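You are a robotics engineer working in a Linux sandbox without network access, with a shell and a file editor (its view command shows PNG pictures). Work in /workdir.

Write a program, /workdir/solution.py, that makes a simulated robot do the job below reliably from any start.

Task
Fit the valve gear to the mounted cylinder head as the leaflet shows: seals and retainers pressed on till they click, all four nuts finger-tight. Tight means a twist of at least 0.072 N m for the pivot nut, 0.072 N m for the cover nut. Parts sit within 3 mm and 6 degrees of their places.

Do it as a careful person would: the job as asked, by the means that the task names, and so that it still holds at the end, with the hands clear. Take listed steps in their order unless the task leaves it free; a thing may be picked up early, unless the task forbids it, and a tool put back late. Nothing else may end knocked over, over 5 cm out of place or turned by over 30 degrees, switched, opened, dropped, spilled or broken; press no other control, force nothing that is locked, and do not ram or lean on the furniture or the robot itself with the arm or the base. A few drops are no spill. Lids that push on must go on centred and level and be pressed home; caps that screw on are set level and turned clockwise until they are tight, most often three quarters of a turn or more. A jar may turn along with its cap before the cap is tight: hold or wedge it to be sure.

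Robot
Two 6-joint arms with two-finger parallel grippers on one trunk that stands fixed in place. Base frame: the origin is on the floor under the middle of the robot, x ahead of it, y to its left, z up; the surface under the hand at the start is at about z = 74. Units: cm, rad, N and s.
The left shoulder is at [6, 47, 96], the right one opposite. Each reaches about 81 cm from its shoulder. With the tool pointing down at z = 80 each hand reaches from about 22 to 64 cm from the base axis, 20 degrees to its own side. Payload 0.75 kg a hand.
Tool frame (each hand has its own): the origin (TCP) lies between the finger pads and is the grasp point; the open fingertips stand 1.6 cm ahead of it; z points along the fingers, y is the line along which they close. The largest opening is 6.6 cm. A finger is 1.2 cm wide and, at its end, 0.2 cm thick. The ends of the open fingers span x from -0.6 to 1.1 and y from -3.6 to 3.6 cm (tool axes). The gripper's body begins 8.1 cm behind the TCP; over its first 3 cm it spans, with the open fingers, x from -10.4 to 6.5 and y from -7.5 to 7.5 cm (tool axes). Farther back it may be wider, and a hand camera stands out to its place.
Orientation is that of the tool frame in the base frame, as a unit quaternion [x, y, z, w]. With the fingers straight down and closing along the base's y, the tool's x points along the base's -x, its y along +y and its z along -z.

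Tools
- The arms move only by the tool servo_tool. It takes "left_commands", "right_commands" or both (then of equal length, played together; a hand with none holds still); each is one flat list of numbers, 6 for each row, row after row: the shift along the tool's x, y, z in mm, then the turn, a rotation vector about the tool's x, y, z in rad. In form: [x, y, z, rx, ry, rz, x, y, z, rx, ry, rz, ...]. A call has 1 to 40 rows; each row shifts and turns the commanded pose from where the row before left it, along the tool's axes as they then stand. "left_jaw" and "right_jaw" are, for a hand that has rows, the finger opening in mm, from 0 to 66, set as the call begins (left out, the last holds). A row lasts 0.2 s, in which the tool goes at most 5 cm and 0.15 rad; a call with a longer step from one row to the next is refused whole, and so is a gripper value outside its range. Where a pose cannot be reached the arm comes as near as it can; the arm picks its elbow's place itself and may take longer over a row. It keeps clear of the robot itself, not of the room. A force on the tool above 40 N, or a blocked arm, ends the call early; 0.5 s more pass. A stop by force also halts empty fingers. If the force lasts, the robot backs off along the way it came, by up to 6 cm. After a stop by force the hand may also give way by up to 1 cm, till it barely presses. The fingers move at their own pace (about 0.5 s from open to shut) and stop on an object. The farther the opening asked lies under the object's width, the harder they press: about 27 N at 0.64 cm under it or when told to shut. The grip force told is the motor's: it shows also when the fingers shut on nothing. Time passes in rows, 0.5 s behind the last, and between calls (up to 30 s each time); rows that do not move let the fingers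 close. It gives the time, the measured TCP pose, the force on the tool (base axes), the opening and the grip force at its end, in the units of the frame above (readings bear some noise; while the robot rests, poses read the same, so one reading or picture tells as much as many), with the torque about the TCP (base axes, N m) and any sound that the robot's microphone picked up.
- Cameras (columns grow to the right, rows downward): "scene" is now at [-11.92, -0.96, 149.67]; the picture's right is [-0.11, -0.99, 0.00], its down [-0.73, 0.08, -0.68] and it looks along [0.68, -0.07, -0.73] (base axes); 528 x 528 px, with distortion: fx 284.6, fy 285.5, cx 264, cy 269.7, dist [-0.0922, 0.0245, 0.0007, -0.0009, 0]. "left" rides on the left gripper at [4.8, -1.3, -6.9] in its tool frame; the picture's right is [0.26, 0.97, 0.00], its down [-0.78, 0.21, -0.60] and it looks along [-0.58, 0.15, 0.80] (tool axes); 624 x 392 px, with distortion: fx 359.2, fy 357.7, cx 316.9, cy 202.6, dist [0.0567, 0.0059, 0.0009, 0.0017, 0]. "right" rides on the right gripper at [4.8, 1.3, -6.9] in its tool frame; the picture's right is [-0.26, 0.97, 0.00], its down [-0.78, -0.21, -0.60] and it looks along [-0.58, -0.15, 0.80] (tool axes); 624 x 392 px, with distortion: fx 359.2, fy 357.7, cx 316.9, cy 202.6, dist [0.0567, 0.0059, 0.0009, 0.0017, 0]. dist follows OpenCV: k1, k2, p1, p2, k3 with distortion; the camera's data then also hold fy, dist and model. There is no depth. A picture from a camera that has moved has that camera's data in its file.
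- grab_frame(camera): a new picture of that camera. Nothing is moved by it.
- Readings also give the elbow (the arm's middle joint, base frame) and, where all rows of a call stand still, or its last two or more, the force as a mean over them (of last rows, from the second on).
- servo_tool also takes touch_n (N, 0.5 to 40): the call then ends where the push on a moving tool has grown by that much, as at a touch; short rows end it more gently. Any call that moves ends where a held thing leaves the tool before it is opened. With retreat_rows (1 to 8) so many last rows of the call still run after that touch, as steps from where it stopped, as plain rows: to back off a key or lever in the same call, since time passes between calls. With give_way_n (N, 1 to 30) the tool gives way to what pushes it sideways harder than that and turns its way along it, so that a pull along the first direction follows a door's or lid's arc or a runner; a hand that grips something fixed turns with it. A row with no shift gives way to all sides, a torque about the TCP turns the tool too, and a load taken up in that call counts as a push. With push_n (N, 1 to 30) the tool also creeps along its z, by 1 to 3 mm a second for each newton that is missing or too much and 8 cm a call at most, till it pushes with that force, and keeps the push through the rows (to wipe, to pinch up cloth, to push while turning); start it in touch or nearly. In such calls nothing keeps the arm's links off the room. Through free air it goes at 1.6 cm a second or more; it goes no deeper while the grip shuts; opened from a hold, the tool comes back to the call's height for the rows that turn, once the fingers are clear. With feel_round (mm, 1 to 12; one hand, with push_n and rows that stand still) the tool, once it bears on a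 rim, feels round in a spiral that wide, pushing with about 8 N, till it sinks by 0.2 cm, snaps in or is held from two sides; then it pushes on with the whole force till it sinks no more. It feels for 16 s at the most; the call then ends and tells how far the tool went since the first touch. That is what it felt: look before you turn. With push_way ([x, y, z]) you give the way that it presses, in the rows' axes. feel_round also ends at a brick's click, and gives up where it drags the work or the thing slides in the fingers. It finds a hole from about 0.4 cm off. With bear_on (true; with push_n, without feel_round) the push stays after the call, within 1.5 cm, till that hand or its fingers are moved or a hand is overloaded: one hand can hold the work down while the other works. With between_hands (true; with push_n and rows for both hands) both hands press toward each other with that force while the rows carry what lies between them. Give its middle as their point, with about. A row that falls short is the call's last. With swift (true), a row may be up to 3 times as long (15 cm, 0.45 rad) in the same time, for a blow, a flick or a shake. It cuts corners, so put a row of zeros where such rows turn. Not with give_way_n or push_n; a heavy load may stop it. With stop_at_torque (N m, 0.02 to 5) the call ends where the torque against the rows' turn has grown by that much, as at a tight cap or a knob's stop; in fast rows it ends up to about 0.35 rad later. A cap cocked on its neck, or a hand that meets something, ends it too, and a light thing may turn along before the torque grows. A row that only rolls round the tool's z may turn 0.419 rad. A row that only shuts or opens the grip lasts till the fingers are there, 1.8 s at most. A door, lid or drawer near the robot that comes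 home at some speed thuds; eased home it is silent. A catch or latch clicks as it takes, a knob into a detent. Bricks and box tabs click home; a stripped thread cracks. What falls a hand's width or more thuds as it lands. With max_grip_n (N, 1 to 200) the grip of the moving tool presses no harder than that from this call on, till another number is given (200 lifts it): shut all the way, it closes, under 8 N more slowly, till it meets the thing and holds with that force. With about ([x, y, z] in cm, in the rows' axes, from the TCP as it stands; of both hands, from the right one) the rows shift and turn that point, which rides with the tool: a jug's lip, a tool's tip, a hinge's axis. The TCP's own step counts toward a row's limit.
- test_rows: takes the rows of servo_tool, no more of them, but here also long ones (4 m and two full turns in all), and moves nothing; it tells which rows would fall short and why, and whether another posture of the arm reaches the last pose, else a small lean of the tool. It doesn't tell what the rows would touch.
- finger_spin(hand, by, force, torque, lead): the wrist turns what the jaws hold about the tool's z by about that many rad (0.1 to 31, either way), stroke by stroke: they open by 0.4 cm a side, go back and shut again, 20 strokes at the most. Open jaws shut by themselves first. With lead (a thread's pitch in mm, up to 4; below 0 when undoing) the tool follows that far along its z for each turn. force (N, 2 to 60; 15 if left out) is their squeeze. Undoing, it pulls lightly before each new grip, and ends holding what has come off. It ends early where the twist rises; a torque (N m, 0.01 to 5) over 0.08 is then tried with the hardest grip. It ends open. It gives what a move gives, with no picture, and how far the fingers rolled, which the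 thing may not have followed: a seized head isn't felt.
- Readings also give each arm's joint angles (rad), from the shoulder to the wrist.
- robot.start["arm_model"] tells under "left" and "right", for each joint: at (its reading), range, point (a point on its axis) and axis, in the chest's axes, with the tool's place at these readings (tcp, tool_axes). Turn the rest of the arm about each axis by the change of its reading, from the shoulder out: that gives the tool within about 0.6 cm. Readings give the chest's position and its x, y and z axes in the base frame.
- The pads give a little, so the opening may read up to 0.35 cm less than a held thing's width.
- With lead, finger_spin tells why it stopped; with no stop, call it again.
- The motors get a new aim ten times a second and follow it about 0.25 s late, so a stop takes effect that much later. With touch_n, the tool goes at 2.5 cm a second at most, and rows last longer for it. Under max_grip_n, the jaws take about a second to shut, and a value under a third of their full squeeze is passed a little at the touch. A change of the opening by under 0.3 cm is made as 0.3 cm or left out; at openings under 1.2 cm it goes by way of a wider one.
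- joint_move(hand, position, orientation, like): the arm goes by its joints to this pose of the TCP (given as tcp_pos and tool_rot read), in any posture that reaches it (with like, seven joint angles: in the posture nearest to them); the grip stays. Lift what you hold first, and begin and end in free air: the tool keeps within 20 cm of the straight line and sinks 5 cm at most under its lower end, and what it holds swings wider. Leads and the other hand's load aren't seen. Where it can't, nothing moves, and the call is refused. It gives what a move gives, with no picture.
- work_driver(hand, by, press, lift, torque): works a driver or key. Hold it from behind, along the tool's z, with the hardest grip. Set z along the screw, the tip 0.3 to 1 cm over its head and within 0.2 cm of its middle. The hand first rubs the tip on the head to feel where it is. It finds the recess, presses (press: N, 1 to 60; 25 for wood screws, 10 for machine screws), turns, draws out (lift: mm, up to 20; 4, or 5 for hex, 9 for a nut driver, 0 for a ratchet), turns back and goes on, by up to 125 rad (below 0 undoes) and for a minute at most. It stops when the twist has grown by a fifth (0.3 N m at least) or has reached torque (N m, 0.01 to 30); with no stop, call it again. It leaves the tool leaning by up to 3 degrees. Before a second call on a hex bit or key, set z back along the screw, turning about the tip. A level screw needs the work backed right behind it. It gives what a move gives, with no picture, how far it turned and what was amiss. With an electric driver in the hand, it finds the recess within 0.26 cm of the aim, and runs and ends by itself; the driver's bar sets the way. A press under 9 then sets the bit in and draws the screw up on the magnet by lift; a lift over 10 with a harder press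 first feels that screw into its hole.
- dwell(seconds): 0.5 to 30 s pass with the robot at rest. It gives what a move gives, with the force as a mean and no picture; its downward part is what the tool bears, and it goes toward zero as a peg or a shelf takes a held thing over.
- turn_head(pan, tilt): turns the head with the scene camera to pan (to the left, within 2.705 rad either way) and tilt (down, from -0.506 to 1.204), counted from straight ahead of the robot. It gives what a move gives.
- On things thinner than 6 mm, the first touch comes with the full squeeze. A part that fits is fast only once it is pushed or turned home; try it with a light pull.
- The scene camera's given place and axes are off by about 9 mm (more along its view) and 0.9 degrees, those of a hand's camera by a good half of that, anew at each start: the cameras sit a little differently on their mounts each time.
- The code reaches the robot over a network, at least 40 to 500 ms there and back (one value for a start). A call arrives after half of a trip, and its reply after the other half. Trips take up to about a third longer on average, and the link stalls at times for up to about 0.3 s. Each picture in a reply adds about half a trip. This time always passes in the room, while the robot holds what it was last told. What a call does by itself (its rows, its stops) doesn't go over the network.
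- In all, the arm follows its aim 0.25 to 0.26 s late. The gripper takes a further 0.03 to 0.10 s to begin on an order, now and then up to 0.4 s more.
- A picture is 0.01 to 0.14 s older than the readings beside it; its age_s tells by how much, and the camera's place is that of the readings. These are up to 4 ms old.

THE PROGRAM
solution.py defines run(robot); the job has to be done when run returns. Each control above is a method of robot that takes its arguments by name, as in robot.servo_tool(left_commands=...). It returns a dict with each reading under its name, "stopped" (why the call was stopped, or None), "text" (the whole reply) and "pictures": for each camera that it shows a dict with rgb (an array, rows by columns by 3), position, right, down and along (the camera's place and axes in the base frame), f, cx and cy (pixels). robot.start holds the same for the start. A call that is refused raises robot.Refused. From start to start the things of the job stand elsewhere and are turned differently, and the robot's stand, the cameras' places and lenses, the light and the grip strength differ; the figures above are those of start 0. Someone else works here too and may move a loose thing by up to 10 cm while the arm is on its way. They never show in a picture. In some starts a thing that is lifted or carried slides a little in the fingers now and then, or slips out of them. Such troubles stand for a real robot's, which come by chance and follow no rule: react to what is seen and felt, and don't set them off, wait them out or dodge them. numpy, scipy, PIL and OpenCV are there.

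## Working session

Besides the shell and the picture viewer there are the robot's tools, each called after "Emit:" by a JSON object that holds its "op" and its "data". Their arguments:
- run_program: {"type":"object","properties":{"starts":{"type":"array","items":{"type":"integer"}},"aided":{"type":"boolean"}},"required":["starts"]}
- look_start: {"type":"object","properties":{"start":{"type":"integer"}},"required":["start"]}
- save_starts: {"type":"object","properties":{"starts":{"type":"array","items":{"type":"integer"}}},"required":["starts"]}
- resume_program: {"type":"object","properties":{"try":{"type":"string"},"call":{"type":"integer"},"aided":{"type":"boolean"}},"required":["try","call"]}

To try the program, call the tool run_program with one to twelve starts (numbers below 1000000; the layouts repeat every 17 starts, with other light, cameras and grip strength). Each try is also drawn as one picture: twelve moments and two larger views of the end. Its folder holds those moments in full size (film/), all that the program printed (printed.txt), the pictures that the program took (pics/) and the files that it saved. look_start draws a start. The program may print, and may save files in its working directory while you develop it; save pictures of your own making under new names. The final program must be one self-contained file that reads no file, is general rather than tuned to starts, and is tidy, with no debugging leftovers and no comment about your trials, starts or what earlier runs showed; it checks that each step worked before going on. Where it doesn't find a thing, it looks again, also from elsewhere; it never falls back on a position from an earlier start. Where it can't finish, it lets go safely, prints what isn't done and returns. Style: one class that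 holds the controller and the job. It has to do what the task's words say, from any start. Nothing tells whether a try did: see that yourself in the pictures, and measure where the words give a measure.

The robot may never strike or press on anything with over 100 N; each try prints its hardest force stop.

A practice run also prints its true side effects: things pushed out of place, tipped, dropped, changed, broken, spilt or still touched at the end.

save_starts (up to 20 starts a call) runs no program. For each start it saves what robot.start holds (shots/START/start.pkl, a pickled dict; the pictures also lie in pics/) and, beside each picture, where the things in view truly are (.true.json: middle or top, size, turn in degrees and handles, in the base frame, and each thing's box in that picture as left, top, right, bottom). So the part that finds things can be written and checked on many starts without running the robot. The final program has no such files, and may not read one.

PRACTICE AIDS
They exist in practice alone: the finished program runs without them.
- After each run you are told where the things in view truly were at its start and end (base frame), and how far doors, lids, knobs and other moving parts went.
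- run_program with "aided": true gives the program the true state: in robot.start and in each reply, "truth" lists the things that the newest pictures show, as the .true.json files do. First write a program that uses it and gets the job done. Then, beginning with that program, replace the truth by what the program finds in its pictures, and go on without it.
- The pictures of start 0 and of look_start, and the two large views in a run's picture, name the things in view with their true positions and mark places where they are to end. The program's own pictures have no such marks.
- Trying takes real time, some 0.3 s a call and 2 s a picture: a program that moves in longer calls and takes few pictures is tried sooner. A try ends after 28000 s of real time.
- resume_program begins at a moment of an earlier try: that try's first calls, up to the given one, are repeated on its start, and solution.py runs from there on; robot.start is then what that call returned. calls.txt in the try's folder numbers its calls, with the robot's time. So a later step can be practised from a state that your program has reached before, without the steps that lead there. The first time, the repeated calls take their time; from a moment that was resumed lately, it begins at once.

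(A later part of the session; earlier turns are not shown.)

```bash
cd /workdir; cat src/a_geom.py src/c_parts.py
```

```text
import collections
import functools
import itertools
import math

import cv2
import numpy as np
from scipy.spatial.transform import Rotation

TABLE = 74.0
UP = np.array([0.0, 0.0, 1.0])
DEG = math.pi / 180


class Record:
    """Named values that belong together."""

    def __init__(self, **values):
        vars(self).update(values)


# ------------------------------------------------------------------------------- poses

def turn(vector):
    return cv2.Rodrigues(np.asarray(vector, float))[0]


def turn_vector(matrix):
    return Rotation.from_matrix(matrix[:3, :3]).as_rotvec()


def pose(place=(0, 0, 0), yaw=0.0, axes=None):
    out = np.eye(4)
    out[:3, :3] = turn([0, 0, yaw]) if axes is None else axes
    out[:3, 3] = place
    return out


def inv(a):
    return pose(-a[:3, :3].T @ a[:3, 3], axes=a[:3, :3].T)


def apply(a, points):
    return np.asarray(points, float) @ a[:3, :3].T + a[:3, 3]


def shifted(a, shift):
    return pose(a[:3, 3] + shift, axes=a[:3, :3])


def nudged(a, step):
    """The pose shifted by step[:3] and turned about its own origin by step[3:]."""
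    return pose(a[:3, 3] + step[:3], axes=turn(step[3:]) @ a[:3, :3])


def step_between(a, b):
    return np.r_[b[:3, 3] - a[:3, 3], turn_vector(b[:3, :3] @ a[:3, :3].T)]


def blend(a, b, share):
    return nudged(a, step_between(a, b) * share)


def yaw_of(a):
    return math.atan2(a[1, 0] - a[0, 1], a[0, 0] + a[1, 1])


def lean_of(a):
    return math.acos(min(1.0, max(-1.0, a[2, 2])))


def wrap(angle, period=2 * math.pi):
    return (angle + period / 2) % period - period / 2


def unit(v):
    return v / np.maximum(np.linalg.norm(v, axis=-1, keepdims=True), 1e-12)


def norm(v):
    return float(np.linalg.norm(v))


def level(yaw):
    return np.array([math.cos(yaw), math.sin(yaw), 0.0])


def bearing(v):
    return math.atan2(v[1], v[0])


# ------------------------------------------------------------------------------ shapes

def solid(low, high, holes=(), edges="lhs"):
    """The convex hull of two rings of corners, less its holes; low, high and side edges may be looked for."""
    low, high = np.array(low, float), np.array(high, float)
    corners = np.vstack([low, high])
    centre, after_low, after_high = corners.mean(0), np.roll(low, -1, 0), np.roll(high, -1, 0)
    normals = np.vstack([np.cross(after_high - low, high - after_low),
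                         np.cross(low, after_low).sum(0), np.cross(high, after_high).sum(0)])
    spots = np.vstack([(low + after_high) / 2, low[0], high[0]])
    normals = unit(normals) * np.sign(np.sum(normals * (spots - centre), 1))[:, None]
    return Record(low=low, high=high, holes=list(holes), edges=edges, centre=centre, normals=normals,
                  radius=np.linalg.norm(corners - centre, axis=1).max(), offsets=np.sum(normals * spots, 1))


def edge_samples(body, gap, edges=None):
    """Rows of (point, step along the edge, the normals of the two faces that meet there)."""
    k, n, low, high, rows = len(body.low), body.normals, body.low, body.high, []
    for i in range(k):
        j = (i + 1) % k
        for key, a, b, other in (("l", low[i], low[j], n[k]), ("h", high[i], high[j], n[k + 1]),
                                 ("s", low[i], high[i], n[i - 1])):
            if key in (edges or body.edges):
                count = int(norm(b - a) / gap + 0.613) or 1
                rows += [np.r_[a + (b - a) * (m + 0.5) / count, (b - a) / count, n[i], other] for m in range(count)]
    return rows + [row for hole in body.holes for row in edge_samples(hole, gap)]


def span(body, eye, rays, grow):
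    """Where the rays enter and leave a solid's hull, as shares of their length."""
    room, rate = body.offsets + grow - body.normals @ eye, rays @ body.normals.T
    rate[np.abs(rate) < 1e-9] = 1e-9
    at = room / rate
    return np.where(rate < 0, at, -np.inf).max(1), np.where(rate > 0, at, np.inf).min(1)


def prism(outline, z0, z1, holes=(), edges="lhs", top=None):
    def ring(points, z):
        return np.c_[np.array(points, float), np.full(len(points), z)]
    cuts = [prism(hole, z0, z1, edges="lh") if isinstance(hole, np.ndarray) else hole for hole in holes]
    return solid(ring(outline, z0), ring(outline if top is None else top, z1), cuts, edges)


def circle(radius, x=0.0, y=0.0, sides=20):
    angles = np.arange(sides) * 2 * math.pi / sides
    return np.c_[x + radius * np.cos(angles), y + radius * np.sin(angles)]


def post(radius, z0, z1, x=0.0, y=0.0, top=None, bore=0.0, edges="lhs"):
    holes = [circle(bore, x, y)] if bore else []
    return prism(circle(radius, x, y), z0, z1, holes, edges, None if top is None else circle(top, x, y))


def rounded(x0, x1, half, radius=0.0, steps=1):
    """The outline of a rectangle from x0 to x1 with its corners cut in so many steps."""
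    points = []
    for quarter, (x, y) in enumerate(((x1 - radius, half - radius), (x0 + radius, half - radius),
                                      (x0 + radius, radius - half), (x1 - radius, radius - half))):
        angles = (quarter + np.linspace(0, 1, steps + 1 if radius else 1)) * math.pi / 2
        points += [(x + radius * math.cos(a), y + radius * math.sin(a)) for a in angles]
    return np.array(points)


def shape(solids, gap=0.15):
    """Solids in a frame of their own, with sample points along their edges."""
    rows = np.array([row for body in solids for row in edge_samples(body, gap)]).reshape(-1, 12)
    corners = np.vstack([np.vstack([body.low, body.high]) for body in solids])
    centre = (corners.min(0) + corners.max(0)) / 2
    return Record(solids=solids, points=rows[:, :3], steps=rows[:, 3:6], first=rows[:, 6:9], second=rows[:, 9:],
                  crease=np.sum(rows[:, 6:9] * rows[:, 9:], 1) < 0.75, corners=corners, centre=centre,
                  radius=np.linalg.norm(corners - centre, axis=1).max())


def hides(form, eye, points, grow=-0.012):
    """Which of the points a shape hides from the eye."""
    rays = points - eye
    hidden, ways = np.zeros(len(points), bool), unit(rays)
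    for body in form.solids:
        to = body.centre - eye
        near = np.flatnonzero(~hidden & (to @ to - (ways @ to) ** 2 < (body.radius + abs(grow)) ** 2))
        if len(near):
            enter, leave = span(body, eye, rays[near], grow)
            enter, leave = np.maximum(enter, 0), np.minimum(leave, 1)
            hit = enter < leave
            for hole in body.holes:
                first, last = span(hole, eye, rays[near], np.r_[np.full(len(hole.low), -grow), [abs(grow)] * 2])
                hit &= (first > enter + 1e-6) | (last < leave - 1e-6)
            hidden[near] = hit
    return hidden


def gap_to(form, points, limit=3.0):
    """Roughly how far the nearest of the points lies outside a shape (below zero inside), up to a limit."""
    for body in form.solids:
        near = points[np.sum((points - body.centre) ** 2, 1) < (body.radius + max(limit, 0)) ** 2]
        if len(near):
            out = (near @ body.normals.T - body.offsets).max(1)
            for hole in body.holes:
                out = np.maximum(out, -(near @ hole.normals[:-2].T - hole.offsets[:-2]).max(1))
            limit = min(limit, out.min())
    return limit


# ------------------------------------------------------------ the hand, the head, the parts

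def box(x0, x1, half, z0, z1, y=0.0, edges="lhs"):
    return prism(rounded(x0, x1, half) + [0, y], z0, z1, edges=edges)


def slab(first, second, edges="lhs"):
    """A bar along x between two cross sections, each (x, half width, bottom, top)."""
    return solid(*([(x, w, z0), (x, -w, z0), (x, -w, z1), (x, w, z1)] for x, w, z0, z1 in (first, second)), edges=edges)


@functools.lru_cache(maxsize=200)
def fingers_form(opening, whole=False):
    """What a hand's camera sees of the fingers at an opening, in the tool's frame; whole, all of the hand."""
    sections = [(1.6, -0.56, 0.56, 0.0, 0.16), (-2.6, -0.58, 1.43, 0.4, 2.0), (-4.3, -1.1, 2.5, 0.45, 3.0),
                (-8.1, -1.5, 2.5, 0.45, 3.2)]
    if whole:
        sections[1:] = [(0.8, -0.63, 0.7, 0.05, 0.45), (-4.0, -2.22, 1.8, 0.45, 2.4), (-4.6, -2.4, 2.5, 0.45, 3.0),
                        (-8.1, -2.8, 2.5, 0.45, 3.2)]
    solids = []
    for side in (1, -1):
        rings = [[(x, side * (opening / 2 + y), z) for x, y in ((x0, y0), (x1, y0), (x1, y1), (x0, y1))]
                 for z, x0, x1, y0, y1 in sections]
        solids += [solid(rings[k], rings[k + 1], edges="" if k else "ls") for k in range(len(rings) - 1)]
    if whole:
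        solids += [box(-1.8, 2.6, 7.5, -11.1, -8.1), box(2.6, 6.5, 2.4, -9.3, -6.5), box(-10.4, -1.8, 3.5, -14.5, -10.2),
                   box(-2.8, 2.8, 2.9, -22, -11.1)]
    return shape(solids, 0.12)


def head_form():
    """The cylinder head; x points to its back, and its origin lies on the table under the cover studs."""
    wall = rounded(-5.01, 5.01, 5.11, 2.02, 3)
    solids = [box(-6.05, 6.85, 7.45, 0, 0.95), prism(rounded(-5.61, 5.83, 6.11, 2.43, 3), 0.95, 7.27, edges="h"),
              prism(wall, 7.7, 8.3, [post(0.42, 7.7, 8.3, 2.8, y, edges="h") for y in (2.2, -2.2)], edges="l"),
              prism(wall, 8.3, 9.3, [rounded(-4.39, 4.39, 4.49, 1.46, 3)], edges="hs"), post(0.84, 8.3, 9.3, 2.4)]
    for side in (1, -1):
        solids += [post(0.9, 7.7, 9.3, 0, 5.7 * side), post(0.8, 8.3, 8.6, -2.3, 2.2 * side),
                   post(0.85, 8.3, 9.3, 0.4, 2.2 * side), post(0.52, 9.3, 12.14, 0.4, 2.2 * side),
                   post(0.32, 8.6, 11.06, -2.3, 2.2 * side), post(0.36, 9.3, 15.0, 0, 5.7 * side, edges="ls")]
        for x, y, radius, low, high, top in ((0, 5.7, 0.39, 15.0, 16.0, 0.31), (0.4, 2.2, 0.38, 12.14, 14.0, 0.3),
                                             (-2.3, 2.2, 0.26, 11.06, 12.3, 0.18)):
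            solids += [post(radius, low, high - 0.1, x, y * side, edges="s"),
                       post(radius, high - 0.1, high, x, y * side, top, edges="hs")]
        solids += [prism(circle(0.55, x, 6.5 * side, 6), 0.95, 1.33) for x in (-5.07, 5.92)]
    return shape(solids, 0.2)


def stand_form(rods=()):
    """The wooden stand, with push rods in the holes at these y."""
    return shape([box(-1.5, 1.5, 4.0, 0, 3.0)] + [post(0.3, 3.0, 11.15, 0, y) for y in rods], 0.2)


def part_forms():
    """Each part stands on its origin, turned as it goes on the head."""
    holes = [circle(radius, x, y) for y in (2.2, -2.2) for radius, x in ((0.586, 0), (0.352, 2.4))]
    rim, pipe = rounded(-5.0, 5.0, 5.1, 2.0, 3), circle(0.4, 0, 6.28, 12)
    return {
        "seal": shape([post(0.645, 0, 0.9, bore=0.345)]),
        "spring": shape([post(1.125, 0, 3.0, bore=0.85)]),
        "retainer": shape([post(1.18, 0.45, 0.9, bore=0.3), post(0.8, 0, 0.45, bore=0.3)]),
        "plate": shape([prism(rounded(-1.05, 3.27, 3.3, 0.8), 0, 0.2, holes, "hs"), box(0.44, 2.77, 0.67, 0.2, 1.55)], 0.12),
        "rod": shape([post(0.3, 0.15, 10.75)], 0.2),
        "rocker": shape([post(0.85, 0, 0.89, bore=0.52), post(0.715, 0, 0.745, 2.4),
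                         slab((-0.5, 0.67, 0.25, 0.86), (-3.21, 0.4, 0.26, 0.735), "hs"),
                         slab((0.5, 0.66, 0.25, 0.86), (2.4, 0.6, 0.38, 0.78), "s"),
                         post(0.715, 0.745, 1.0, 2.4, top=0.46, edges="hs")], 0.1),
        "pivot nut": shape([prism(circle(0.81, sides=6), 0, 1.2, [circle(0.405)])], 0.1),
        "gasket": shape([prism(rim, 0, 0.2, [rounded(-4.315, 4.315, 4.42, 1.37, 3)])]
                        + [post(0.89, 0, 0.2, 0, y, bore=0.455) for y in (5.7, -5.7)], 0.2),
        "cover": shape([prism(rim, 0, 5.17), prism(rim, 5.17, 5.59, edges="hs", top=rounded(-4.54, 4.54, 4.63, 1.55, 3)),
                        box(-2.87, 2.87, 0.89, 5.59, 7.0),
                        solid(np.c_[np.full(12, 2.87), pipe], np.c_[np.full(12, 4.3), pipe], edges="hs")]
                       + [post(0.9, 0, 5.5, 0, y, bore=0.42) for y in (5.7, -5.7)], 0.2),
        "cover nut": shape([prism(circle(0.755, sides=6), 0.12, 1.0, [circle(0.405)]), post(0.9, 0, 0.12, bore=0.405)], 0.1),
        "stand": stand_form(),
        "rack": stand_form((2, -2)),
        "sticks": shape([box(x - 0.4, x + 0.4, 5.92, 0, 0.8) for x in (-2.68, 2.68)], 0.2),
        "leaflet": shape([prism(rounded(-9.65, -9.4, 21), 0, 26.5, top=rounded(5.0, 5.25, 21))], 1.0),
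        "head": head_form()}


def cloud_of(form, gap=0.3):
    """Points all over a shape's sides and tops, for keeping the hand clear of it."""
    points = []
    for body in form.solids:
        step = gap * (5 if body.radius > 20 else 1.6 if body.radius > 6 else 1)
        points += [row[:3] for row in edge_samples(body, gap, "lh")]
        after_low, after_high, lid = np.roll(body.low, -1, 0), np.roll(body.high, -1, 0), body.high.mean(0)
        for a, b, c, d in zip(body.low, after_low, body.high, after_high):
            across = np.linspace(0, 1, int(norm(b - a) / step) + 1, endpoint=False)[:, None]
            low, high = a + (b - a) * across, c + (d - c) * across
            side = [low + (high - low) * share for share in np.linspace(0, 1, int(norm(c - a) / step) + 2)]
            top = [high + (lid - high) * share for share in np.linspace(0, 1, int(norm(lid - c) / step) + 2)]
            spots = np.vstack(side + top)
            for hole in body.holes:
                spots = spots[(spots @ hole.normals[:-2].T - hole.offsets[:-2]).max(1) > 0]
            points += list(spots)
    points = np.array(points)
    return points[np.unique(np.round(points / (0.6 * gap)), axis=0, return_index=True)[1]]


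# The turn after which a thing looks the same; 0 for a round one.
PERIOD = {name: angle * DEG for angle, names in ((0, ("seal", "spring", "retainer", "rod")), (60, ("pivot nut", "cover nut")),
                                                 (180, ("gasket", "stand", "rack", "sticks")),
                                                 (360, ("plate", "rocker", "cover", "head", "leaflet"))) for name in names}


def grips_of(name):
    """Where a part is taken: (x, y, height of the fingertips, heading of the hand, width, cost)."""
    both = (0, math.pi)
    if name == "plate":
        along = [(1.6, 0.7, 0, 0.0), (1.6, 0.7, math.pi, 0.0), (2.55, 0.9, 0, 0.3), (2.85, 1.2, 0, 1.0)]
        across = [(0.0, 0.7, 0.0), (0.55, 1.15, 1.0)]
        return ([(x, 0, z, way, 1.34, cost) for x, z, way, cost in along]
                + [(1.6, y * side, z, side * math.pi / 2, 2.33, cost) for y, z, cost in across for side in (1, -1)])
    if name == "rocker":
        return [(x, 0, z, way, width, cost) for x, z, width, cost in ((0, 0.22, 1.7, 0.0), (-1.6, 0.15, 1.2, 1.0)) for way in both]
    if name == "gasket":
        corners = [(side * 3.0 + 1.6 * math.cos(a), -3.1 + 1.6 * math.sin(a), a + math.pi / 2)
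                   for side, angles in ((1, (-15, -45, -75)), (-1, (-105, -135, -165))) for a in np.array(angles) * DEG]
        sides = [(x, -4.76, 0.0) for x in (-2.3, 2.3)] + [(-4.66, y, math.pi / 2) for y in (-2.3, 0, 2.3)]
        return [(x, y, -0.1, heading + way, 0.67, cost) for spots, cost in ((sides, 0.0), (corners, 0.4))
                for x, y, heading in spots for way in both]
    if name == "cover":
        return ([(x, 0, 6.1, way, 2.2, 0.3 * abs(x)) for x in (-1.8, 0, 1.8) for way in both]
                + [(0, y, 4.2, way + math.pi / 2, 1.8, 4.0) for y in (5.85, -5.85) for way in both])
    height, width = {"seal": (0.25, 1.3), "spring": (1.9, 2.3), "retainer": (0.28, 2.4), "rod": (9.0, 0.6),
                     "pivot nut": (0.35, 1.4), "cover nut": (0.42, 1.3)}[name]
    return [(0, 0, height, 30 * DEG, width, 0.0)]


def hand_pose(spot, heading, tilt, over):
    """The tool's pose with its fingertips at the spot."""
    axes = tool_axes(heading, tilt, over)
    return pose(np.array(spot, float) - 1.6 * axes[:, 2], axes=axes)


def pressing_pose(spot, head, axes, z):
    """The tool's pose with its fingertips' lowest corners on a part that stands at this height over its seat."""
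    corner = np.array([np.clip(-4 * axes[2, 0], -0.5, 0.5), 0, 1.6])
    return pose(apply(head, [*spot.place[:2, 3], z + PRESSED[spot.name][0]]) - axes @ corner, axes=axes)


def stroke_pose(spot, head, z, heading, tilt, over):
    """The tool's pose for turning a nut that stands at z: low on its flats, yet clear of what lies under them."""
    floor = spot.place[2, 3] if spot.name == "pivot nut" else z
    middle = apply(head, [*spot.place[:2, 3], max(z + 0.2, floor + 0.42 + 0.35 * math.sin(tilt))])
    return hand_pose(middle + 0.4 * math.sin(tilt) * level(heading), heading, tilt, over)


def seat(name, x, y, z, gates, leave):
    """A part's place on the head, the heights at which it meets a stud's tip, a step or a hole, and where to let go."""
    return Record(name=name, place=pose([x, y, z]), gates=gates, entry=gates[0], leave=leave,
                  period=0 if "nut" in name else PERIOD[name], part=None, efforts=0, done=False)


def assembly():
    """The leaflet's seats in their order."""
    pair, one = (2.2, -2.2), (0,)
    steps = [("seal", -2.3, pair, 8.9, [12.3], 11.7), ("spring", -2.3, pair, 8.4, [12.3], 8.9),
             ("retainer", -2.3, pair, 11.1, [12.3], 11.7), ("plate", 0.4, one, 9.3, [14.0, 12.14], 9.6),
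             ("rod", 2.8, pair, 1.5, [9.5, 8.4], 2.0), ("rocker", 0.4, pair, 12.14, [14.0], 12.3),
             ("pivot nut", 0.4, pair, 13.05, [14.0], 13.8), ("gasket", 0, one, 9.3, [16.0], 9.6),
             ("cover", 0, one, 9.5, [16.0], 9.7), ("cover nut", 0, (5.7, -5.7), 15.1, [16.0], 15.8)]
    return [seat(name, x, y, *heights) for name, x, ys, *heights in steps for y in ys]


SQUEEZE = {"gasket": 6.0}
PITCH = 0.125

# The parts that click home: their height, and the opening at which both fingertips stand on them.
PRESSED = {"seal": (0.9, 0.92), "retainer": (0.9, 1.3)}

# Each tint's range of greenness, blueness and brightness against the bench.
TINTS = {"green": ((0.22, 9), (0.2, 9), (-9, 9)), "blue": ((-0.25, 0.2), (0.68, 9), (-9, 9)),
         "red": ((-9, -0.2), (-9, 9), (-9, 9)), "brass": ((0.075, 0.3), (-9, 0.5), (-0.9, 9)),
         "steel": ((-0.05, 0.07), (0.17, 0.7), (-0.9, 9)), "black": ((-0.12, 0.15), (-0.1, 0.7), (-9, -0.7)),
         "cork": ((-0.06, 0.1), (-0.6, -0.04), (0.1, 9)), "wood": ((-0.04, 0.09), (-0.15, 0.17), (0.1, 9)),
         "bench": ((-0.05, 0.05), (-0.17, 0.17), (-0.8, 0.35))}

# What can be found on the bench: its tint, the least share of it that has the tint, and how well its edges usually fit.
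LOOKS = {"cover": ("red", 0.5, 0.68), "gasket": ("cork", 0.25, 0.88), "sticks": ("wood", 0.3, 0.8),
         "rack": ("wood", 0.25, 0.68), "plate": ("brass", 0.5, 0.87), "rocker": ("steel", 0.35, 0.69),
         "spring": ("blue", 0.4, 0.77), "retainer": ("steel", 0.7, 0.73), "cover nut": ("brass", 0.3, 0.77),
         "pivot nut": ("black", 0.18, 0.86), "seal": ("green", 0.3, 0.79)}
SURE = 0.72
BIG = ("cover", "gasket", "sticks", "rack")
SMALL = [name for name in LOOKS if name not in BIG]

# The solids, with their tints, that tell which way round a thing lies.
MARKS = {"cover": [(3, "steel")], "rocker": [(4, "brass")], "gasket": [(1, "cork"), (2, "cork")]}


def usual_score(name):
    return LOOKS[name][2] if name in LOOKS else 0.68
```

```bash
cd /workdir; cat src/b_view.py src/d_arm.py
```

```text
# ---------------------------------------------------------------------------- pictures

def view_of(picture, upright=True):
    """A picture without distortion (a hand's is also turned upright) and its camera's pose."""
    rgb = np.asarray(picture["rgb"])
    height, width = rgb.shape[:2]
    f, centre = float(picture["f"]), np.array([picture["cx"], picture["cy"]], float)
    lens = np.array([[f, 0, centre[0]], [0, picture.get("fy", f), centre[1]], [0, 0, 1]])
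    plain = np.array([[f, 0, centre[0]], [0, f, centre[1]], [0, 0, 1]])
    maps = cv2.initUndistortRectifyMap(lens, np.array(picture.get("dist", np.zeros(5)), float), None, plain,
                                       (width, height), cv2.CV_32FC1)
    axes = Rotation.from_matrix(np.array([picture["right"], picture["down"], picture["along"]]).T).as_matrix()
    if upright:
        maps = [np.ascontiguousarray(m[::-1, ::-1]) for m in maps]
        centre, axes = np.array([width - 1, height - 1]) - centre, axes * [-1, -1, 1]
    rgb = cv2.remap(rgb.astype(np.float32), *maps, cv2.INTER_CUBIC, borderMode=cv2.BORDER_REPLICATE).clip(0, 255)
    valid = (maps[0] > 2) & (maps[0] < width - 3) & (maps[1] > 2) & (maps[1] < height - 3)
    place = pose(picture["position"], axes=axes)
    return Record(f=f, centre=centre, size=np.array([width, height]), rgb=rgb, valid=valid, read=place, pose=place,
                  smooth=cv2.GaussianBlur(rgb, (0, 0), 0.6), held=[], slopes=None)


def project(view, points):
    local = apply(inv(view.pose), points)
    return local[..., :2] / np.maximum(local[..., 2:], 0.3) * view.f + view.centre


def rays_of(view, pixels):
    flat = (np.asarray(pixels, float) - view.centre) / view.f
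    return np.concatenate([flat, np.ones_like(flat[..., :1])], -1) @ view.pose[:3, :3].T


def on_plane(view, pixels, z):
    rays = rays_of(view, pixels)
    return view.pose[:3, 3] + rays * ((z - view.pose[2, 3]) / np.minimum(rays[..., 2:], -1e-3))


def colours(view, pixels):
    pixels = np.asarray(pixels, np.float32)
    grid = pixels.reshape(-1, pixels.shape[-2], 2)
    out = cv2.remap(view.smooth, grid[..., 0], grid[..., 1], cv2.INTER_CUBIC, borderMode=cv2.BORDER_REPLICATE)
    return out.reshape(*pixels.shape[:-1], 3)


def sees(view, points, others=(), margin=0.06):
    """Which points lie in the picture, clear of the hand and of the other (shape, pose) pairs."""
    spots = np.round(project(view, points)).astype(int)
    seen = np.all((spots >= 0) & (spots < view.size), -1) & ((points - view.pose[:3, 3]) @ view.pose[:3, 2] > 1)
    seen[seen] = view.valid[spots[seen, 1], spots[seen, 0]]
    blockers = [(form, view.pose @ place, margin) for form, place in view.held]
    for form, place, grow in blockers + [(form, place, -0.012) for form, place in others]:
        back, index = inv(place), np.flatnonzero(seen)
        seen[index] = ~hides(form, apply(back, view.pose[:3, 3]), apply(back, points[index]), grow)
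    return seen


def outline(view, form, place, others=(), margin=0.06):
    """The edges of a shape that a view shows, and how they move in it with the shape's pose."""
    to_eye = apply(inv(place), view.pose[:3, 3]) - form.points
    rim = np.sum(to_eye * form.first, 1) * np.sum(to_eye * form.second, 1) < 0
    index = np.flatnonzero(rim | form.crease)
    index = index[sees(view, apply(place, form.points[index]), [(form, place), *others], margin)]
    points, steps = apply(place, form.points[index]), form.steps[index] @ place[:3, :3].T
    along = project(view, points + steps / 2) - project(view, points - steps / 2)
    weights = np.minimum(np.linalg.norm(along, axis=1) / 4, 1) * np.where(rim[index], 1.0, 0.6)
    normals = unit(along)[:, ::-1] * [1, -1]
    local = apply(inv(view.pose), points)
    rate = np.c_[normals, -np.sum(normals * local[:, :2], 1) / local[:, 2]] * view.f / local[:, 2:]
    rate = rate @ view.pose[:3, :3].T
    return Record(index=index, pixels=project(view, points), along=unit(along), normals=normals, weights=weights,
                  jacobian=np.c_[rate, np.cross(points - place[:3, 3], rate)])


def edges_near(view, edge, reach, keep=5):
    """For each sample of an outline, where the picture has edges along its normal, and how clear they are."""
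    offsets = np.arange(-reach - 1, reach + 1.01, 0.5)
    lines = edge.pixels[:, None] + edge.normals[:, None] * offsets[:, None]
    profile = np.mean([colours(view, lines + edge.along[:, None] * side) for side in (-1.3, 0, 1.3)], 0)
    slope = np.linalg.norm(profile[:, 2:] - profile[:, :-2], axis=2)
    left, mid, right = slope[:, :-2], slope[:, 1:-1], slope[:, 2:]
    clear = mid / (1.6 + 0.03 * profile[:, 2:-2].mean(2))
    clear = np.where((mid > left) & (mid >= right), clear ** 2 / (1 + clear ** 2), 0)
    spots = offsets[2:-2] + 0.25 * ((left - right) / np.minimum(left - 2 * mid + right, -1e-6)).clip(-1, 1)
    best = np.argsort(-mid * (clear > 0), 1)[:, :keep]
    strength = np.take_along_axis(mid, best, 1)
    return (np.take_along_axis(spots, best, 1),
            np.take_along_axis(clear, best, 1) * (strength / np.maximum(strength[:, :1], 1e-6)) ** 0.25)


def match(spots, clear, moved, width):
    """Each sample's share of belief in the edges near it, their mean offset, and its best agreement."""
    belief = clear * np.exp(-0.5 * ((spots - moved[..., None]) / width) ** 2)
    total = belief.sum(-1)
    return total / (total + 0.25), np.sum(belief * spots, -1) / (total + 1e-12), belief.max(-1)


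def fit(view, form, prior, spread, others=(), reach=8.0, start=None, tries=24, margin=0.06):
    """A shape's pose as a picture shows it, kept near a prior pose by the given spreads."""
    spread = np.asarray(spread, float)
    cover = np.diag(spread ** 2) if spread.ndim == 1 else spread
    stiffness, place = np.linalg.inv(cover), prior if start is None else start
    for width_of_search in (reach, min(reach, 4.0), 2.5):
        edge = outline(view, form, place, others, margin)
        length = edge.weights.sum()
        if length < 3:
            return Record(pose=prior, measured=prior, score=0.0, length=0.0, info=np.zeros((6, 6)), surprise=0.0)
        spots, clear = edges_near(view, edge, width_of_search + 1)
        jacobian, home = edge.jacobian, step_between(place, prior)
        weights = edge.weights * min(0.6, 60 / length)
        motion = jacobian.T @ (jacobian * edge.weights[:, None]) / length
        root = np.linalg.cholesky(np.linalg.inv(stiffness + motion * 10 / width_of_search ** 2))
        steps = np.vstack([np.zeros(6), np.random.default_rng(0).normal(size=(tries - 1, 6)) @ root.T])
        for width in np.repeat(np.geomspace(max(width_of_search / 3.5, 0.9), 0.7, 5), 2):
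            share, target, _ = match(spots, clear, steps @ jacobian.T, width)
            weighted = jacobian * (share * weights / width ** 2)[..., None]
            info = weighted.transpose(0, 2, 1) @ jacobian
            pull = np.einsum("hni,hn->hi", weighted, target) + stiffness @ home
            steps = np.linalg.solve(info + stiffness, pull[..., None])[..., 0]
        agree = match(spots, clear, steps @ jacobian.T, 0.9)[2]
        best = np.argmax(agree @ weights - 0.25 * np.sum((steps - home) @ stiffness * (steps - home), 1))
        place, tries = nudged(place, steps[best]), 1
    away = step_between(prior, place)
    unbiased = nudged(place, np.linalg.solve(info[best] + 0.3 * stiffness, stiffness @ away))
    return Record(pose=place, measured=unbiased, score=float(agree[best] @ edge.weights / length), length=length,
                  info=info[best], surprise=math.sqrt(away @ stiffness @ away))


def slopes_of(view):
    """At half size, how clearly the picture has an edge at each pixel, for eight directions."""
    if view.slopes is None:
        across, down = (cv2.Sobel(view.smooth, cv2.CV_32F, *order, scale=1 / 8) for order in ((1, 0), (0, 1)))
        floor, view.slopes = 2.5 + 0.04 * view.smooth.mean(2), []
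        for angle in np.arange(8) * math.pi / 8:
            normal = np.sum((across * math.cos(angle) + down * math.sin(angle)) ** 2, 2)
            skew = np.sum((down * math.cos(angle) - across * math.sin(angle)) ** 2, 2)
            slope = cv2.dilate(normal / (normal + 6 * skew + floor ** 2), np.ones((3, 3)))
            slope = cv2.GaussianBlur(slope, (0, 0), 1.2)
            view.slopes.append(cv2.resize(slope - cv2.blur(slope, (21, 21)) * 0.7, None, fx=0.5, fy=0.5,
                                          interpolation=cv2.INTER_AREA))
    return view.slopes


def sweep(view, form, places, reach, others=(), keep=4):
    """The poses, each shifted across the view by up to reach pixels, at which the edges agree best."""
    half, found, out = int(reach / 2) + 1, [], []
    padded = [np.pad(slope, half + 1) for slope in slopes_of(view)]
    for place in places:
        edge = outline(view, form, place, others)
        total = np.zeros((2 * half + 1, 2 * half + 1), np.float32)
        bins = np.round(np.arctan2(edge.normals[:, 1], edge.normals[:, 0]) * 8 / math.pi).astype(int) % 8
        for (u, v), k, weight in zip(np.round((edge.pixels - 0.5) / 2).astype(int) + 1, bins, edge.weights):
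            total += padded[k][v:v + 2 * half + 1, u:u + 2 * half + 1] * weight
        total /= edge.weights.sum() + 5
        peaks = np.argwhere(total == cv2.dilate(total, np.ones((5, 5))))
        for v, u in peaks[np.argsort(-total[peaks[:, 0], peaks[:, 1]])[:2]]:
            found.append((total[v, u], place, 2.0 * np.array([u - half, v - half])))
    for _, place, shift in sorted(found, key=lambda item: -item[0])[:keep]:
        eye, middle = view.pose[:3, 3], apply(place, form.centre)
        swing = turn(np.cross(unit(middle - eye), unit(rays_of(view, project(view, middle) + shift))))
        out.append(pose(eye - swing @ eye, axes=swing) @ place)
    return out


def mask_of(view, form, place, grow=0.0):
    """The pixels that a shape covers."""
    mask, corners = np.zeros(view.valid.shape, bool), project(view, apply(place, form.corners))
    pad = 2 + grow * view.f / max(norm(apply(place, form.centre) - view.pose[:3, 3]) - form.radius, 3)
    (u0, v0), (u1, v1) = (np.clip(p, 0, view.size).astype(int) for p in (corners.min(0) - pad, corners.max(0) + pad))
    if u1 > u0 and v1 > v0:
        step = 2 if form.radius > 4 else 1
        pixels = np.stack(np.meshgrid(np.arange(u0, u1, step), np.arange(v0, v1, step)), -1)
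        eye, back = view.pose[:3, 3], inv(place)
        hit = hides(form, apply(back, eye), apply(back, eye + 99 * rays_of(view, pixels.reshape(-1, 2))), grow)
        mask[v0:v1, u0:u1] = np.kron(hit.reshape(pixels.shape[:2]), np.ones((step, step), bool))[:v1 - v0, :u1 - u0]
    return mask


def hues_of(rgb, against):
    """Greenness, blueness and brightness of colours against another."""
    logs = np.log((rgb + 8) / (against + 8))
    blue = logs[..., 2] - logs[..., 0]
    return logs[..., 1] - logs[..., 0] - 0.38 * blue, blue, logs.mean(-1)


def tints_of(view, bench):
    """For each tint, the pixels that have it, given roughly the bench's colour in this picture."""
    green, blue, _ = hues_of(view.smooth, bench)
    plain = np.where((view.open & (np.abs(green) < 0.07) & (np.abs(blue) < 0.3))[..., None], view.smooth, bench)
    hues = hues_of(view.smooth, cv2.medianBlur(np.round(plain).astype(np.uint8), 91).astype(np.float32))
    tints = {name: np.all([(value > low) & (value < high) for value, (low, high) in zip(hues, ranges)], 0)
             for name, ranges in TINTS.items()}
    tints["brass"] |= view.smooth.min(2) > 235
    return tints


def swell(mask, pixels):
    return cv2.dilate(mask.astype(np.uint8), cv2.getStructuringElement(cv2.MORPH_ELLIPSE, (2 * pixels + 1,) * 2)) > 0


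# -------------------------------------------------------------------------- kinematics

JOINTS = [0, 1, 3, 4, 5, 6]


def about_y(angle):
    c, s = math.cos(angle), math.sin(angle)
    return np.array([[c, 0, s], [0, 1, 0], [-s, 0, c]])


def about_z(angle):
    c, s = math.cos(angle), math.sin(angle)
    return np.array([[c, -s, 0], [s, c, 0], [0, 0, 1]])


def links_of(model, chest):
    """An arm's measures, from the robot's own model of it."""
    at, points = np.array(model["at"])[JOINTS], np.array(model["point"])[JOINTS] + chest
    side = np.sign(model["axis"][0][2])
    upper = about_y(-at[1]) @ about_z(-side * at[0]) @ (points[2] - points[1])
    return Record(shoulder=points[1], upper=upper * [1, 0, 1], fore=norm(points[4] - points[2]),
                  hand=norm(model["tcp"] + chest - points[4]), signs=np.array([side, 1, 1, side, 1, side]),
                  limits=np.array(model["range"])[JOINTS])


def forward(links, q, full=False):
    """The tool's pose at these joint angles; in full, also a point on each joint's axis, and the axes."""
    waist = about_z(q[0])
    fore = waist @ about_y(q[1] + q[2])
    rolled = fore @ about_z(q[3])
    axes = rolled @ about_y(q[4]) @ about_z(q[5])
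    elbow = links.shoulder + waist @ about_y(q[1]) @ links.upper
    wrist = elbow + fore[:, 2] * links.fore
    tool = pose(wrist + axes[:, 2] * links.hand, axes=axes)
    if not full:
        return tool
    return (tool, np.array([links.shoulder, links.shoulder, elbow, wrist, wrist, wrist]),
            np.array([UP, waist[:, 1], waist[:, 1], fore[:, 2], rolled[:, 1], axes[:, 2]]))


def jacobian_of(links, q):
    tool, points, axes = forward(links, q, True)
    return np.vstack([np.cross(axes, tool[:3, 3] - points).T, axes.T])


def inverse(links, tool, bend=1):
    """The joint angles for a tool pose, with the wrist bent this way, or None out of reach."""
    wrist = tool[:3, 3] - tool[:3, 2] * links.hand - links.shoulder
    upper, fore, distance = norm(links.upper), links.fore, norm(wrist)
    if not 12 < distance < upper + fore:
        return None
    crook = math.atan2(links.upper[0], links.upper[2])
    lift = math.acos((distance ** 2 + upper ** 2 - fore ** 2) / (2 * distance * upper))
    a, b = bearing(wrist), math.acos(wrist[2] / distance) - lift - crook
    c = math.acos((distance ** 2 - upper ** 2 - fore ** 2) / (2 * upper * fore)) + crook
    rest = (about_z(a) @ about_y(b + c)).T @ tool[:3, :3]
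    return np.array([a, b, c, math.atan2(bend * rest[1, 2], bend * rest[0, 2]), bend * lean_of(rest),
                     math.atan2(bend * rest[2, 1], -bend * rest[2, 0])])


def weight_on(links, q):
    """Roughly the torque (N m) that the arm's own weight puts on each joint."""
    tool, points, axes = forward(links, q, True)
    masses = [(0.8, (points[1] + points[2]) / 2, 2), (0.9, (points[2] + 2 * points[3]) / 3, 3),
              (0.9, apply(tool, [-1, 0, -10]), 6)]
    return sum(np.sum(axes * np.cross(middle - points, -0.098 * mass * UP), 1) * (np.arange(6) < count)
               for mass, middle, count in masses)


def tool_axes(heading, tilt, over):
    """The fingers down and tilted toward the heading, with the camera over them or under them."""
    return about_z(heading) @ about_y(math.pi - tilt) @ about_z(math.pi * over)


def carried_to(point, origin):
    """How a small shift and turn about the origin moves a pose that lies at the point."""
    out = np.eye(6)
    out[:3, 3:] = np.cross(np.eye(3), point - origin).T
    return out


def spread_along(axes, spread):
    """The covariance, in base axes, of shifts and turns with these spreads along the given axes."""
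    both = np.kron(np.eye(2), axes[:3, :3]) * spread
    return both @ both.T
```

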